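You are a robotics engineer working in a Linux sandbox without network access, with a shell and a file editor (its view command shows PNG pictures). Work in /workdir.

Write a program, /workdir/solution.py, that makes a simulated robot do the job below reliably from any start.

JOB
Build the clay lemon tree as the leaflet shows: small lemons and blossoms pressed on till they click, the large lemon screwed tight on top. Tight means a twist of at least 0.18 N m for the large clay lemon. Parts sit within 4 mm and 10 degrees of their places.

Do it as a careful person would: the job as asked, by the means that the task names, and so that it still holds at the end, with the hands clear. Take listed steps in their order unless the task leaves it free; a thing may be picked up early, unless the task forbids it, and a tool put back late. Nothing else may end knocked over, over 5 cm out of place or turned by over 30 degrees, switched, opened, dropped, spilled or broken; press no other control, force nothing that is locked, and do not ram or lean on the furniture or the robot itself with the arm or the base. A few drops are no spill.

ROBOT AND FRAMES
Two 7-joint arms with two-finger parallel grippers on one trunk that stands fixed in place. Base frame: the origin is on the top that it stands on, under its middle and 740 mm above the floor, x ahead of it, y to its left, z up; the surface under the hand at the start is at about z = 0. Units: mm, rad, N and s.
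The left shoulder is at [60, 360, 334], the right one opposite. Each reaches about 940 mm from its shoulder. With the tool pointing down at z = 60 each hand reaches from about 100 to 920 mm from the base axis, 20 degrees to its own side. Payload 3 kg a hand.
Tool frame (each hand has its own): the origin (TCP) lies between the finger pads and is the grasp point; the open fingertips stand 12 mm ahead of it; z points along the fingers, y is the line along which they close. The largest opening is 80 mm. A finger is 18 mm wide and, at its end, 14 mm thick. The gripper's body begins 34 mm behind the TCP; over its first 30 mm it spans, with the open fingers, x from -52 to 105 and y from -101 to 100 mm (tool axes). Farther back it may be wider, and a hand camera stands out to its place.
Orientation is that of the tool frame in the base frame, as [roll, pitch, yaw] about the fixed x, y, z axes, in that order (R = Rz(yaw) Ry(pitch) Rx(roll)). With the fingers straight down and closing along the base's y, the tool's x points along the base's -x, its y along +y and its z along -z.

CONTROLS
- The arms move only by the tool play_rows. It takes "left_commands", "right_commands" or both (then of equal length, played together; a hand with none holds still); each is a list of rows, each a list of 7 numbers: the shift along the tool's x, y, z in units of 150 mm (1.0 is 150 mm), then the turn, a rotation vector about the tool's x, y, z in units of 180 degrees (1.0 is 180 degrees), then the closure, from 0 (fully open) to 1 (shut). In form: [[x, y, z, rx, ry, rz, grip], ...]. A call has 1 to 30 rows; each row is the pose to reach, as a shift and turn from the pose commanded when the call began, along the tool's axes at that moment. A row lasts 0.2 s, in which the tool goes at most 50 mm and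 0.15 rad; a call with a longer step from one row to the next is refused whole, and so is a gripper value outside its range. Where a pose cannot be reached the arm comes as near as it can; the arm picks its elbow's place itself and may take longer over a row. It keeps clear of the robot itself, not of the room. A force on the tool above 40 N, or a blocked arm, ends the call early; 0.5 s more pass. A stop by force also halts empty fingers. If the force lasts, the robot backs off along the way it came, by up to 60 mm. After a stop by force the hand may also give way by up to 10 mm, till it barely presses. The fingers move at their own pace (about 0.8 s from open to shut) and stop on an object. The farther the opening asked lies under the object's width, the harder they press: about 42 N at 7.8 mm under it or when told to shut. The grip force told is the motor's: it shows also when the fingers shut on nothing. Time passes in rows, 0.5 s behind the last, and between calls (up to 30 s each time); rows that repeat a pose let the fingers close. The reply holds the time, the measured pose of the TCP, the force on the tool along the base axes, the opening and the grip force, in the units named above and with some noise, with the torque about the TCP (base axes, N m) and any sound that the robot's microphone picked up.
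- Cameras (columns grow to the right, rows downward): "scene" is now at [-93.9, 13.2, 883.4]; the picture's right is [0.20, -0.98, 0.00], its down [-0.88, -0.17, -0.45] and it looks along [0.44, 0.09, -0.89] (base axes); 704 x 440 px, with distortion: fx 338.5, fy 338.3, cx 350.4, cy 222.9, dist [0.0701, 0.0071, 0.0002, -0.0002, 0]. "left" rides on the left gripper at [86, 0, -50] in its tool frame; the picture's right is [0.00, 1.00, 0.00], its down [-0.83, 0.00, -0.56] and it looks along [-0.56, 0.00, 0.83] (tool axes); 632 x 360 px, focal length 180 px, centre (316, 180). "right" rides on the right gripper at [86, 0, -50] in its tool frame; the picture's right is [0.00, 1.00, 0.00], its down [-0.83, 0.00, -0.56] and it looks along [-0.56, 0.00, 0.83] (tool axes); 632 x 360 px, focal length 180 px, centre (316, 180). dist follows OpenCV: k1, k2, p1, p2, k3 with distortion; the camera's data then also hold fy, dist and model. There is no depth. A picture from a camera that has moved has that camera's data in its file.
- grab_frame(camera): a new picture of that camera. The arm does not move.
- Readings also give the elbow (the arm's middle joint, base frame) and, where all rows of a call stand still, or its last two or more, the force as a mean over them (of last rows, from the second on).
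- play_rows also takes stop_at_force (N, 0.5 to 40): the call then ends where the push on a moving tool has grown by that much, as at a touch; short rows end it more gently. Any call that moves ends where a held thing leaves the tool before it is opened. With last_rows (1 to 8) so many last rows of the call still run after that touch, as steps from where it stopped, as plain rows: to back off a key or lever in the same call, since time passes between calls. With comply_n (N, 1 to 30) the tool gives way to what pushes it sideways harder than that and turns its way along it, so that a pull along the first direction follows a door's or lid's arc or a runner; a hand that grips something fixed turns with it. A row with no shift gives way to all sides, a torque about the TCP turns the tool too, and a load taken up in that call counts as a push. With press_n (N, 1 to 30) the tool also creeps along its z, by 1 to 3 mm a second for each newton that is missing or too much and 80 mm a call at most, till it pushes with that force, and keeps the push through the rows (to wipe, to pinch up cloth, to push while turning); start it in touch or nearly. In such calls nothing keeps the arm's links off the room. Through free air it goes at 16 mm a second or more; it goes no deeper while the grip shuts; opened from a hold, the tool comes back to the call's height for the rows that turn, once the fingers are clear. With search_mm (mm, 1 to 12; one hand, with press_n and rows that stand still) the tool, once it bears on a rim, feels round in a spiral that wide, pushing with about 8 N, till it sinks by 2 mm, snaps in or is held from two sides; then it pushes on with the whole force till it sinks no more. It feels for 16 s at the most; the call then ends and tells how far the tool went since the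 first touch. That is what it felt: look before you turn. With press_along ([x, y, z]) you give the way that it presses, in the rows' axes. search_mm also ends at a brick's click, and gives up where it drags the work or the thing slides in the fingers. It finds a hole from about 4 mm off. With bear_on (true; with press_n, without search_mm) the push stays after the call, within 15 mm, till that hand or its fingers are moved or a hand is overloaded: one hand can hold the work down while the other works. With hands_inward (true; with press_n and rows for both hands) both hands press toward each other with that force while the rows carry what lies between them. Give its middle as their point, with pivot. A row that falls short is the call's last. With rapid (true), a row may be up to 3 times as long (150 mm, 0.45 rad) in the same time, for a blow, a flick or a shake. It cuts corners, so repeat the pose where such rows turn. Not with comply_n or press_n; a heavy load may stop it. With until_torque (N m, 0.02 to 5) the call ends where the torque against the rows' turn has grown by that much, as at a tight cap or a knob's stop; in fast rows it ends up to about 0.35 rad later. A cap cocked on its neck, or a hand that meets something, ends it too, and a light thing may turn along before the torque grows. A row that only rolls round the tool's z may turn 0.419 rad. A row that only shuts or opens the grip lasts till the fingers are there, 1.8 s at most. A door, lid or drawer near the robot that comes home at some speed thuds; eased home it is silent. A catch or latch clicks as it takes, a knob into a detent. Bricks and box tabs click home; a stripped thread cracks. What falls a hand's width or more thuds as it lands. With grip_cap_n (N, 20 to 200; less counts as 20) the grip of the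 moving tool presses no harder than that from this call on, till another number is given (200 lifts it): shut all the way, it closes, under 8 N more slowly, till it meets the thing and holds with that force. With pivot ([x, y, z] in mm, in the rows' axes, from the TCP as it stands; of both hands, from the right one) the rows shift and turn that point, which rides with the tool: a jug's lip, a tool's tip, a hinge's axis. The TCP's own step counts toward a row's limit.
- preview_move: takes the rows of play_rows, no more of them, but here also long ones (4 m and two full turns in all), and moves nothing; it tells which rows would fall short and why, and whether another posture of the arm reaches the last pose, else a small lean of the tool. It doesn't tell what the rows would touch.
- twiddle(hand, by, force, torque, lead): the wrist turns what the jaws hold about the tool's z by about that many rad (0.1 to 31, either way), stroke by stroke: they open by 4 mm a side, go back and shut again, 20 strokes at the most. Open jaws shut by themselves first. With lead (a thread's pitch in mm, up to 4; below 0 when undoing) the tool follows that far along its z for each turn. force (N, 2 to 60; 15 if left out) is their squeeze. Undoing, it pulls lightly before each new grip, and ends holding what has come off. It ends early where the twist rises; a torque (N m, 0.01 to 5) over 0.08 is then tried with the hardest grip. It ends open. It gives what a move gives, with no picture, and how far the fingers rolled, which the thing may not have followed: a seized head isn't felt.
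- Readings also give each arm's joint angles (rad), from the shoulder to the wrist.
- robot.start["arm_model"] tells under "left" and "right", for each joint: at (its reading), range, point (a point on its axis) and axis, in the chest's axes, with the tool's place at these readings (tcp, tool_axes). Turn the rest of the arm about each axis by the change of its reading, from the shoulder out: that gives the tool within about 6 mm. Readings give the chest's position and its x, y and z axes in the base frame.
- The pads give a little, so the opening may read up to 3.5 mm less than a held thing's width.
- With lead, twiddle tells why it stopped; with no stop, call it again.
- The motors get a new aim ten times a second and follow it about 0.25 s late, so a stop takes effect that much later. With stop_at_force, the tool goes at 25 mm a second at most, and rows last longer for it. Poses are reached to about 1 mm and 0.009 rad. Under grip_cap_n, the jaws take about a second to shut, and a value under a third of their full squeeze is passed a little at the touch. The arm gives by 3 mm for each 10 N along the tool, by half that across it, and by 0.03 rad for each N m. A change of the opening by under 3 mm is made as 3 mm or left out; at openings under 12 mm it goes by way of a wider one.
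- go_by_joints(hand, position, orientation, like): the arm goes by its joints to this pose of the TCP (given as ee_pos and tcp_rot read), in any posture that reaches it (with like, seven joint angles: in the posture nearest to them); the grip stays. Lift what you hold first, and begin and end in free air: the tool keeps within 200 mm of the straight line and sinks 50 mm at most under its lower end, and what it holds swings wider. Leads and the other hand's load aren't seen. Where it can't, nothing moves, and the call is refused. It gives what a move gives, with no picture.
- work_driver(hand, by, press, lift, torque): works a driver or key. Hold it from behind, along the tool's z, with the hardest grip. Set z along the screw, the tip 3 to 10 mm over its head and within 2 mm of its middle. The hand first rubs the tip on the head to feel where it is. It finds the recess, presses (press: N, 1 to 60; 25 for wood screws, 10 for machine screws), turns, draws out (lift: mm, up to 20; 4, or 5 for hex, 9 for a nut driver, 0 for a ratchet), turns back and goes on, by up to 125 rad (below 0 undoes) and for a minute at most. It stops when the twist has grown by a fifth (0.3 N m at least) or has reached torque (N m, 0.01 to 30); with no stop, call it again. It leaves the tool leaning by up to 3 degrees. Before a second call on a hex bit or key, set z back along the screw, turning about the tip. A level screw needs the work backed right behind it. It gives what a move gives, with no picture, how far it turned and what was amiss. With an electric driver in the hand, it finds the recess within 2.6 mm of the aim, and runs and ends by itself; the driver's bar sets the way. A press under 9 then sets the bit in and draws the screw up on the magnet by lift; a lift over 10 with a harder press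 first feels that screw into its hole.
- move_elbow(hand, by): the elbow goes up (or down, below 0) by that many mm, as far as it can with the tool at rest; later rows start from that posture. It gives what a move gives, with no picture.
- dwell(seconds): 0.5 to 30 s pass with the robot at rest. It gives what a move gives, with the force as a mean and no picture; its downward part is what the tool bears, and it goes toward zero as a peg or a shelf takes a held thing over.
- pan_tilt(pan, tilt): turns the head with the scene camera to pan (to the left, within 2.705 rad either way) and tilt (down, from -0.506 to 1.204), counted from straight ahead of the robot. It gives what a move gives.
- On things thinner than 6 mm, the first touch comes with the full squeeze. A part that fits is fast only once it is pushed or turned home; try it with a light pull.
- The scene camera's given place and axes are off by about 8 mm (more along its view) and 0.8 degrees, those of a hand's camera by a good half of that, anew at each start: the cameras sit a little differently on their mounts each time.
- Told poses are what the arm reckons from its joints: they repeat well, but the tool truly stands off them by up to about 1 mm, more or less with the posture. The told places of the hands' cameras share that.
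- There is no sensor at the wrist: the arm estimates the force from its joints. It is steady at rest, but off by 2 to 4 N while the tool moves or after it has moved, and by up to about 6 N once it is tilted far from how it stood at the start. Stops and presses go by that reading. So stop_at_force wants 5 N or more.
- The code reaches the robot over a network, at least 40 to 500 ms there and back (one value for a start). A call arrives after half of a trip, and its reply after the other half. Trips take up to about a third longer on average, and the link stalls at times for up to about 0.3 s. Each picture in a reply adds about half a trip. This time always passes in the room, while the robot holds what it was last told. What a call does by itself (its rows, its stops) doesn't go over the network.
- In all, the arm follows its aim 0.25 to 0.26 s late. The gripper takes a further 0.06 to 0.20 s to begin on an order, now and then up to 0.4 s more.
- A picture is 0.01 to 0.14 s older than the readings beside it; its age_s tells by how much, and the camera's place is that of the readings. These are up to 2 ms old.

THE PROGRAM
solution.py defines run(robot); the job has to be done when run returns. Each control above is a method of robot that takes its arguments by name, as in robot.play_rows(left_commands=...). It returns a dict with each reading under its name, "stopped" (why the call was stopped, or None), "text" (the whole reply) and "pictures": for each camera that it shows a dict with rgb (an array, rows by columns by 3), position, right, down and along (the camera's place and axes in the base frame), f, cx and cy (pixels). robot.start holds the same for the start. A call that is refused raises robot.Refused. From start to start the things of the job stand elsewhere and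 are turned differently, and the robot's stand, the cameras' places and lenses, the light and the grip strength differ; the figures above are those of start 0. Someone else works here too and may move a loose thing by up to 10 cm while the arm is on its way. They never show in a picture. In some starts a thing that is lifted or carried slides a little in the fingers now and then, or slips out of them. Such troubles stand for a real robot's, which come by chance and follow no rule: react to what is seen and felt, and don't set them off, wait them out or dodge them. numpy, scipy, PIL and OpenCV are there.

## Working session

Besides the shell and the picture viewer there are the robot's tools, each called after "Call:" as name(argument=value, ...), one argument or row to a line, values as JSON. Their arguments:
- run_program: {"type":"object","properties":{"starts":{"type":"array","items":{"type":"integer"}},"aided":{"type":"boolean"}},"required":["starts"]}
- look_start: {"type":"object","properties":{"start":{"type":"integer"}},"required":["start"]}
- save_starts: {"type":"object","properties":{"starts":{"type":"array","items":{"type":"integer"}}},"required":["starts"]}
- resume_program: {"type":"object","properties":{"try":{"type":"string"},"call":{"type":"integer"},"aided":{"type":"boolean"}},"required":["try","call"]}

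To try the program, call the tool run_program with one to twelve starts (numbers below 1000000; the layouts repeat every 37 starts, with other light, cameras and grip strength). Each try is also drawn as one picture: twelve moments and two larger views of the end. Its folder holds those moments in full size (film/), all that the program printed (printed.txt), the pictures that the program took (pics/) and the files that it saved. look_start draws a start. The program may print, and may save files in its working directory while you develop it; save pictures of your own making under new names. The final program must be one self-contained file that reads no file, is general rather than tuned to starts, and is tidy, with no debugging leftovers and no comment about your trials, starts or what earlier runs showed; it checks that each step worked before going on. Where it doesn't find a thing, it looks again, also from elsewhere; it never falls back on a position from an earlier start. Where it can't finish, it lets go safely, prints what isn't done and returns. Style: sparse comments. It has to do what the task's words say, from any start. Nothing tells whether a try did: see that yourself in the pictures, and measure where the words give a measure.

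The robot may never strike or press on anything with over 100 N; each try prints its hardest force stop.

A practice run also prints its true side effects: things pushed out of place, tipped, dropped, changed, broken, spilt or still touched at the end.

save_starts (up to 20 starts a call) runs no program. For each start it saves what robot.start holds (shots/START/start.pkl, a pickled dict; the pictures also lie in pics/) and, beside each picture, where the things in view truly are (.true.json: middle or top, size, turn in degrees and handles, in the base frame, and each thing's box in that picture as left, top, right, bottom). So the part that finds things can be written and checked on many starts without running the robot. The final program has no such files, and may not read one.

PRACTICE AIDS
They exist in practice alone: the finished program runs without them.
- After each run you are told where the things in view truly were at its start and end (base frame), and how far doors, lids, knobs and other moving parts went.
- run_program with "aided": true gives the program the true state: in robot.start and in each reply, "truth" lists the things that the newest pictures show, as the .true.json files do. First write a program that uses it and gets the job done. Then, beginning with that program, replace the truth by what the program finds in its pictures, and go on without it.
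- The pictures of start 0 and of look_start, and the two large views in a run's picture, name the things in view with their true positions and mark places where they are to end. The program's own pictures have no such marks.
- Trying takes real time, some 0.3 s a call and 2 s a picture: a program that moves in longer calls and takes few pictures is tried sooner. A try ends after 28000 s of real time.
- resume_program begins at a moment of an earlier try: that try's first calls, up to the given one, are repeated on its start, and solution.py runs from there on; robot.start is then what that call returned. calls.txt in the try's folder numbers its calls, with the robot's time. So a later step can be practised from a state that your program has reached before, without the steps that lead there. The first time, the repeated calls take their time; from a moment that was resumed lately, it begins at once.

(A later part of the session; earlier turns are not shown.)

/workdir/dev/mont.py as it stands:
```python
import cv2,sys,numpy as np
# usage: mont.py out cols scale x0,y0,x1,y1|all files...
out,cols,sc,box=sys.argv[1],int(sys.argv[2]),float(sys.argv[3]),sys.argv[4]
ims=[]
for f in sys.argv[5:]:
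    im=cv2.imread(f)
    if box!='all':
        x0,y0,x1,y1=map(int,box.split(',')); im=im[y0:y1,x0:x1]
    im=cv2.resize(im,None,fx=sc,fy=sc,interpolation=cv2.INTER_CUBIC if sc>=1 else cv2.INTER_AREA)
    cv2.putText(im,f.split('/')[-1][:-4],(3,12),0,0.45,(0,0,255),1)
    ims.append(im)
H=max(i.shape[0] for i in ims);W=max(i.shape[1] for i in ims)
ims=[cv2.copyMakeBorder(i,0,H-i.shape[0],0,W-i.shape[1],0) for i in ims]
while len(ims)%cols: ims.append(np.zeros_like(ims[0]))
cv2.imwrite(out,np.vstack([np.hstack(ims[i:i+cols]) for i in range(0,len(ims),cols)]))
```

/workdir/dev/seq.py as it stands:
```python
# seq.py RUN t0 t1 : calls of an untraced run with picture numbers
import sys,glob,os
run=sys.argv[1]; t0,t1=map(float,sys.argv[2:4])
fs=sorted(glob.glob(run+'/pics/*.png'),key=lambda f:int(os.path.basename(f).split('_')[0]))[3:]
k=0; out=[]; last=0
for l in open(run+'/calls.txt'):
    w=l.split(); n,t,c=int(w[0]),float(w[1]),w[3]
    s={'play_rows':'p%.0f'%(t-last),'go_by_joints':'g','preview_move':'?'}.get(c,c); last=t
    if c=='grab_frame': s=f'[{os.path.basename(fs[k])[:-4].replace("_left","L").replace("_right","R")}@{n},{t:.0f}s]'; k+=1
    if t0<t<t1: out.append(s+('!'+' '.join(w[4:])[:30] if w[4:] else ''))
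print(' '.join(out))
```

View /tmp/ends_053_a.png

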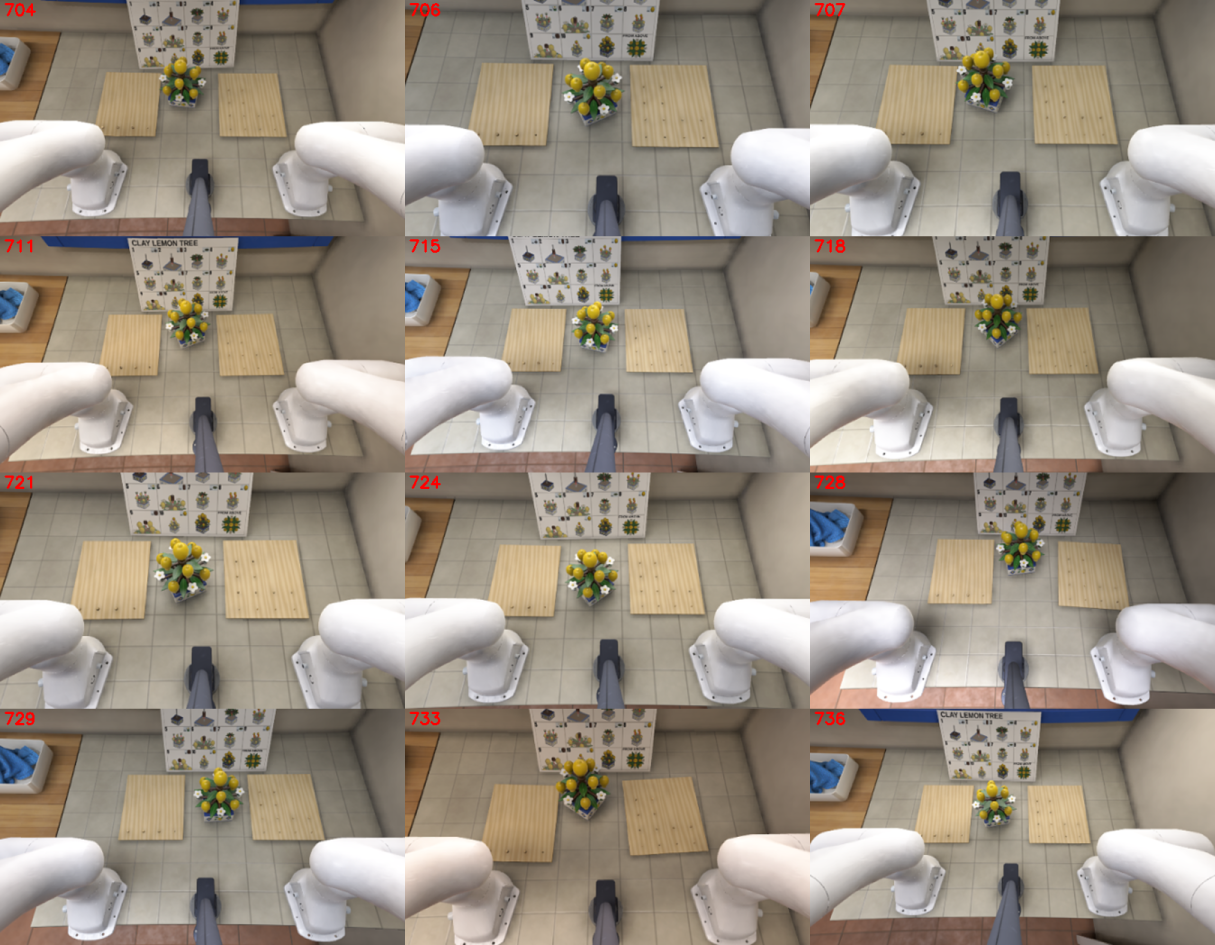

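View /tmp/ends_053_b.png

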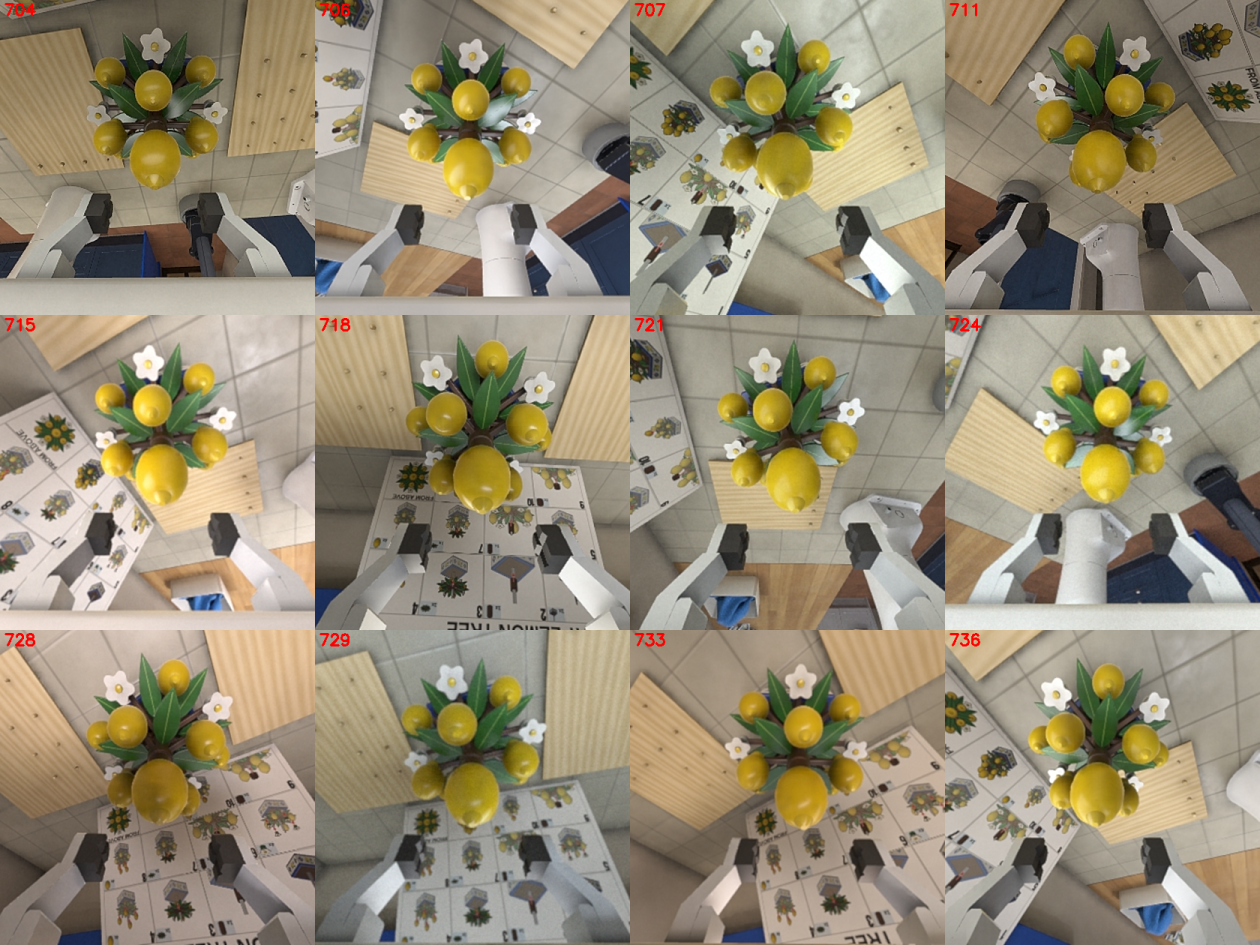

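```bash
cd /workdir && python dev/seq.py runs/053_start724 150 2300 | sed 's/@[0-9]*,/,/g; s/\(g \)\+/g /g; s/ p1 \[/[/g' | fold -w 220
```

```text
p3 g[113L,156s] g[117L,160s] g[121L,169s] g[127L,177s] g[131L,182s] g[137R,220s] g[141R,226s] p9 g ?[154L,256s] p3 p1 p3 g ?[167L,280s] p2 p6 p2 p2 p2[175L,294s] p15 g[182R,320s] g[187R,326s] p9 g ?[195R,344s] p3 p2 p3 g
 ? p2 [207R,363s] p3 p1 p1 p3 g p2 [216R,382s] g[220R,388s] p3 g ?[231L,408s] p3 p2 p3 g ?[242L,427s] p2 p3 p2 p2[249L,437s] p3 g[253L,443s] g[257L,450s] p3 g ?[263L,456s] p3 p2 p3 g ?[271L,468s] p2 p2 p2 p2 p2 p1[280L,4
80s] p3 g[285L,487s] g[288L,492s] p3 g ?[294L,500s] p3 p1 p3 g ?[303L,511s] p3 p2 p2 p2 p2 p2 p1[312L,526s] p6 g[318L,536s] g[321L,542s] p5 g ?[330R,560s] p3 p2 p3 g ?[340R,578s] p2 p2 p2 p2 p2 p2 p1[349R,592s] p2 g[355R
,599s] g[359R,607s] p2 g ?[364R,612s] p3 p2 p3 g ?[374R,626s] p3 p2 p2 p2 p2[381R,637s] p3 g[388L,652s] g[391L,657s] p3 g ?[397L,662s] p3 p2 p3 g ?[405L,676s] p3 p2 p2 p2 p3 p2 p1[414L,691s] p3 g[420L,699s] g[424L,706s] 
p2 g ?[432R,719s] p3 p1 p3 g ?[440R,732s] g ?[446R,739s] p2 p2 p2 p2 p2 p2 p1[455R,753s] g[458R,757s] g[461R,762s] p3 g p2 [469L,777s] g[473L,784s] p2 g ?[478L,791s] p3 p2 p3 g ?[485L,803s] p3 p2 p2 p3 p2[492L,816s] p4 g
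[498L,825s] g[502L,833s] p3 g ?[509L,844s] p3 p1 p3 g ?[517L,859s] p3 p2 p2 p2 p2 p2 p1[527L,874s] p4 g[534R,891s] g p2 [538R,899s] p3 g ?[543R,905s] p3 p1 p3 g p2 g[552R,921s] g[555R,924s] g[558R,929s] g[561R,936s] g[56
8R,948s] p1 g[573L,957s] g[581L,970s] g[590L,984s] g[593L,989s] g[599R,1009s] g[604R,1016s] p3 g ?[609R,1022s] p3 p1 p3 g ?[617R,1036s] p2 p3 p2 p2[623R,1045s] p3 g[628R,1055s] g[635L,1067s] p2 g ?[640L,1072s] p3 p1 p3 g
 p2 g[649L,1091s] g[656L,1104s] g[664L,1118s] g[668L,1122s] p1 g[673R,1130s] g[676R,1133s] g[679R,1138s] g[682R,1145s] g[689R,1158s] p7 g[694R,1170s] g[697R,1174s] g[700R,1179s] g[704R,1186s] g[707R,1192s] p2 g[713L,1202
s] g[719L,1209s] g[723L,1216s] g[726L,1221s] p3 g[730L,1227s] g[733L,1232s] g[737L,1240s] g[744L,1252s] g[747L,1256s] p2 g[752R,1265s] g[755R,1269s] g[758R,1276s] g[761R,1280s] p2 g[765R,1286s] g[769R,1296s] g[773R,1306s
] g[776R,1310s] g[780R,1317s] p1 g[786L,1326s] g[789L,1329s] g[793L,1337s] g[800L,1350s] g[803L,1355s] p2 g[807L,1361s] g[814L,1374s] g[824L,1388s] g[827L,1393s] p1 g[832R,1400s] g[835R,1404s] g[838R,1408s] g[841R,1415s]
 g[848R,1428s] p6 g[852R,1438s] g[855R,1441s] g[859R,1451s] g[862R,1456s] g[866R,1460s] p1 g[871L,1469s] g[874L,1473s] g[877L,1476s] g[883L,1488s] p3 g[887L,1496s] g[890L,1499s] g[893L,1504s] g[896L,1509s] g[899L,1513s] 
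g p2 g[907R,1528s] g[910R,1532s] g[916R,1542s] g[922R,1554s] g[926R,1561s] p2 g[930R,1567s] g[933R,1572s] g[936R,1576s] p1 g[941L,1584s] g[944L,1587s] g[947L,1595s] g[950L,1601s] g[957L,1611s] g[960L,1616s] g[964L,1621s]
 g[967L,1629s] g[970L,1638s] p2 g ?[978R,1651s] p3 p1 p3 g ?[986R,1664s] p2 p3 p2 p2[992R,1674s] p4 g[997R,1683s] g[1003L,1693s] p4 g ?[1008L,1699s] p3 p1 p3 g ?[1016L,1712s] p2 p2 p2 p2 p3 p2 p1[1025L,1726s] p2 g[1029L,
1732s] g[1032L,1738s] p3 g ?[1041R,1753s] p3 p1 p3 g ?[1048R,1767s] p2 p2 p2 p2 p2 p1[1056R,1778s] g[1059R,1781s] g[1062R,1787s] p3 g[1071L,1802s] g[1074L,1808s] p2 g ?[1079L,1815s] p3 p1 p3 g ?[1087L,1830s] p2 p2 p2 p2 
p3 p1[1095L,1843s] p3 g[1100L,1855s] g[1104L,1861s] g[1108L,1870s] g[1112L,1876s] p4 g ?[1117L,1884s] p3 p2 p3 g ?[1126L,1897s] p3 p1 p2 p3 g[1133L,1909s] g[1136L,1915s] g[1139L,1920s] g[1142L,1924s] p3 g ?[1151R,1941s] 
p3 p1 p3 g ?[1160R,1957s] p2 p2 p2 p2 p3 p2 p1[1169R,1972s] p3 g[1174R,1980s] g[1178R,1987s] p5 g ?[1185R,1998s] p3 p1 p3 g ?[1193R,2014s] p2 p3 p1 p2[1199R,2023s] p2 g[1204R,2030s] g[1208R,2037s] p2 g ?[1218L,2058s] p3 
p2 p3 g ?[1226L,2071s] p2 p2 p1 p1[1232L,2079s] p2 g ? p3 twiddle twiddle twiddle p1 p2[1246R,2217s] g
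```

```bash
cd /workdir/runs/053_start724/pics && python /workdir/dev/mont.py /tmp/m.png 3 0.8 all 640_left.png 673_right.png 676_right.png 679_right.png 682_right.png 960_left.png 964_left.png 970_left.png 978_right.png
```

```text
(no output)
```

View /tmp/m.png

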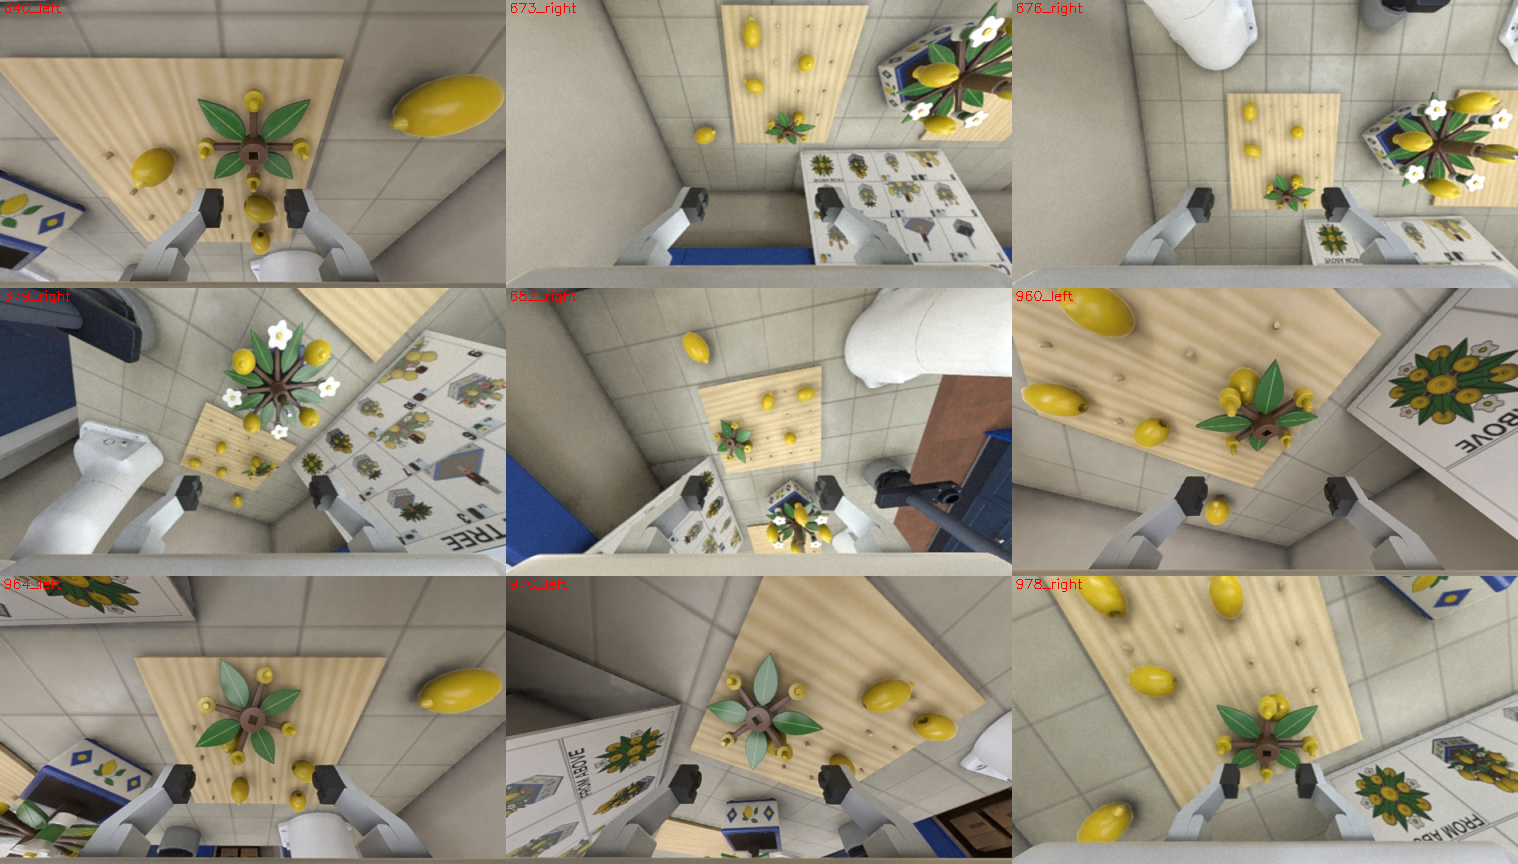

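```bash
cd /workdir && sed -n '/^def rest_pose/,$p' src/i_find.py | head -190
```

```text
def rest_pose(shape, spot, tilt, bearing, share=0.5):
    """The part with that share of its height over the spot and its lowest point at the spot's height."""
    R = turn(Z * bearing) @ turn(Y * deg(tilt))
    return Pose(spot - R[:, 2] * shape.height * share * (X + Y) - Z * (shape.points @ R[2]).min(), R)


def nearby(part, others):
    return [other for other in others
            if norm(other.centre - part.centre) < 40 + part.shape.half.max() + other.shape.half.max()]


def end_vote(part, view):
    """How well the view bears out which end of a lemon has the nub and which the hole; below zero it speaks against."""
    shape, vote = part.shape, 0.0
    if shape not in LEMONS or not view.sees(part.pose @ (Z * [[0], [shape.waist], [shape.height]])).all():
        return vote
    core = part.pose @ lathe([(8, shape.waist + k) for k in (-10, 0, 10)])
    skin = np.median(sample(view.smooth, view.project(core)[None])[..., 1])
    for sign, pose in ((1, part.pose), (-1, part.flipped.pose)):
        nub, hole = (pose @ lathe(rings, sides=12)
                     for rings in ([(1.2, shape.height - 2)], [(1.5, 0), (3, 0), (4.5, 0.5), (6, 1)]))
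        facing = unit(part.centre - view.pose.p) @ pose.axis
        hole = hole[unit(hole - part.centre) @ unit(view.pose.p - part.centre) > min(0.5, facing - 0.1)]
        dark = ramp(np.percentile(sample(view.smooth, view.project(hole)[None])[..., 1], 10) / skin, 0.75, 0.5)
        yellow = likeness(view, 'yellow', view.project(nub)[None]).mean()
        vote += sign * (ramp(abs(facing), 0.6, 0.35) * (yellow - 0.5) + ramp(facing, 0.33, 0.6) * (2 * dark - 1))
    return vote


def hole_astray(part, view):
    """Whether a lemon shows a dark hole anywhere but at its mouth."""
    shape = part.shape
    skin = part.pose @ oval(shape.width / 2, shape.waist, shape.waist, 6, 2 * shape.waist, 30)
    skin = skin[view.sees(skin) & ((unit(skin - part.centre) * unit(view.pose.p - skin)).sum(1) > 0.3)]
    if shape not in LEMONS or not len(skin):
        return False
    light, radius = cv2.blur(view.smooth[..., 1] + 4, (3, 3)), round(6.5 * view.f / max(view.depth(skin).min(), 50))
    ring = cv2.circle(np.zeros((2 * radius + 1,) * 2, np.uint8), (radius, radius), radius, 1)
    return sample(light / cv2.erode(light, ring), view.project(skin)[None]).min() < 0.65


def end_support(part, views):
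    return sum(part.lies * end_vote(part, view) - 2 * hole_astray(part, view) for view in views)


def identify(shape, spot, views, others=(), guesses=(), share=0.47):
    """The best fit among the ways in which the shape may rest on that spot."""
    guesses = list(guesses)
    for tilt in shape.tilts:
        if tilt % 180:
            bearings = np.arange(4 if tilt == 90 else 8) * np.pi / 4
        else:
            bearings = deg([0, 24, 48] if shape is BLOSSOM else [0])
        guesses += [rest_pose(shape, spot, tilt, bearing, share) for bearing in bearings]
    views = sorted((v for v in views if v.sees(spot + Z * 15)), key=lambda v: norm(v.pose.p - spot))[:7]
    others = nearby(Part(shape, guesses[0]), others)
    rough = sorted((fit(Part(shape, pose), views[:4], (6, 6, 2), 0.25, 0.5, (7, 4), others) for pose in guesses),
                   key=lambda p: -p.score)
    best = max((fit(part, views, (4, 4, 1.5), 0.2, 0.5, (3, 2, 1.5), others) for part in rough[:4]),
               key=lambda p: p.score)
    if end_support(best, views) < 0:
        flipped = fit(best.flipped, views, (3, 3, 1.5), 0.2, 0.5, (4, 3, 2, 1.5), others)
        return max(best, flipped, key=lambda p: end_support(p, views))
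    return best


def refit(part, views, others):
    """The best fit about the place where the part is believed to be."""
    if part.shape.pegs:
        return fit(part, views, 3, 0.1, 0.1, (5, 3, 2, 1.5), nearby(part, others))
    spot = part.pose @ (Z * part.shape.height / 2) * (X + Y) + Z * (part.pose @ part.shape.points)[:, 2].min()
    return identify(part.shape, spot, views, others, [part.pose])


def settle(part, views, room, others):
    """The part resting flat on the table or a board, if it looks much the same that way."""
    shape, axis = part.shape, part.pose.axis
    tilt = deg(min(shape.tilts, key=lambda t: abs(deg(t) - part.tilt)))
    R = swing(axis, unit(axis * (X + Y)) * np.sin(tilt) + Z * np.cos(tilt)) @ part.pose.R
    lowest = (shape.points @ R[2]).min()
    pose = Pose((part.centre - R[:, 2] * shape.waist) * (X + Y) + Z * (room.floor(part.centre) - lowest), R)
    for sink in (0.15, 1.5):
        flat = fit(Part(shape, pose), views, (3, 3, sink),
                   (0.2 if 0 < tilt < 3 else 0.002, 0.002), 0.2, (3, 2, 1.5), others)
        if flat.score > part.score - 0.06 and angle(flat.pose.axis, axis) < 0.25:
            return flat
    points = part.pose @ shape.points
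    return replace(part, pose=part.pose.moved(Z * max(room.floor(points).min() - points[:, 2].min(), 0)))


SURE = 0.45
# Colour, its heights, share of the views that show it, least radius, shapes, and where on them it lies.
SIGNS = [('yellow', (16, 24, 31), 0.7, 7.0, LEMONS, 0.45), ('brown', (10, 20), 0.7, 4.0, TRUNKS, 0.5),
         ('pale', (12, 20, 29), 0.45, 4.0, (BLOSSOM,), 0.9), ('green', (8, 16), 0.3, 3.2, (BLOSSOM,), 0.25)]


def overlap(a, b):
    return ball_gaps(a.balls[None, :, :3], a.balls[:, 3], b.balls)[0] < -7


def sightings(views, shapes, allowed, floor, taken, count):
    """Fits of the shapes in the allowed cells where their colours show; floor tells the cells' heights."""
    found = []
    for colour, heights, votes, least, kinds, share in SIGNS:
        kinds = [shape for shape in kinds if shape in shapes]
        if kinds:
            strength = np.max([mosaic(views, colour, floor.min() + z, True, votes) for z in heights], 0)
            strength = cv2.GaussianBlur(strength, (0, 0), 0.7)
            peaks = allowed & (strength > least) & (strength < 4 * least) & (strength == cv2.dilate(strength, disc(4)))
            spots = (GRID + Z * floor[..., None])[peaks][np.argsort(-strength[peaks])]
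            spots = [spot for spot in spots if np.all(norm(taken[:, :2] - spot[:2]) - taken[:, 3] > 5)]
            found += [identify(shape, spot, views, share=share) for spot in spots[:count] for shape in kinds]
    return found


def lacking(parts):
    return [shape for shape, count in KIT.items() for _ in range(count - sum(part.shape is shape for part in parts))]


def find_parts(views, room, tree, known, last_seen):
    """The known loose parts and those that the views show where they were last seen or on the table."""
    found = [part for part in known if part.score > SURE]

    def take(candidates):
        for part in sorted(candidates, key=lambda p: -p.score):
            apart = not any(overlap(part, other) for other in found + tree)
            if part.shape in lacking(found + tree) and part.score > 0.26 and apart:
                found.append(part)

    x, y = GRID[..., 0], np.abs(GRID[..., 1]) - 360
    free = (room.distance(GRID + Z * 20) > 4) & (np.hypot(x - 60, y) > 72) & ((x > 92) | (np.abs(y) > 95))
    free &= (np.hypot(x - 10, y + 360) > 55) & (x > room.corner[0] + 12)
    for shape in (BIG_BRANCH, SMALL_BRANCH):
        if shape in lacking(found + tree):
            pose = best_match(views, shape, {'green': 10, 'yellow': 18}, deg(np.arange(0, 90, 5)), free)
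            take([fit(Part(shape, pose.moved(Z * room.floor(pose.p))), views, (6, 6, 5), 0.1, 0.2, (7, 5, 3, 2, 1.5))])
    taken, wanted = np.vstack([NO_BALLS] + [part.balls for part in found]), lacking(found + tree)
    again = [fit(part, views, 1.5, 0.05, 0.1, (3, 2, 1.5)) for part in last_seen if part.shape in wanted]
    take(known + again + sightings(views, wanted, free, room.floor(GRID), taken, len(wanted) + 10))
    return found


def find_stray(shape, views, pot, tree):
    """The best fit of the shape among all the spots of the pot and the tree on which it may have come to rest."""
    parts, radius, step = tree + [pot], 0.35 * shape.width, round(shape.width / 2 / CELL)
    cover, spots = np.vstack([part.balls for part in parts]), GRID[::step, ::step].reshape(-1, 3)
    spots = spots[norm(spots - pot.pose.p) < BIG_BRANCH.half[0]]
    rise = (cover[:, 3] + radius) ** 2 - norm(spots[:, None, :2] - cover[:, :2]) ** 2
    tops = np.where(rise > 0, cover[:, 2] + np.sqrt(np.abs(rise)) - radius, POT_TOP).max(1)
    rough = sorted((identify(shape, spot, views, parts) for spot in spots + Z * tops[:, None]), key=lambda p: -p.score)
    return max((refit(part, views, parts) for part in rough[:8]), key=lambda p: p.score)
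```

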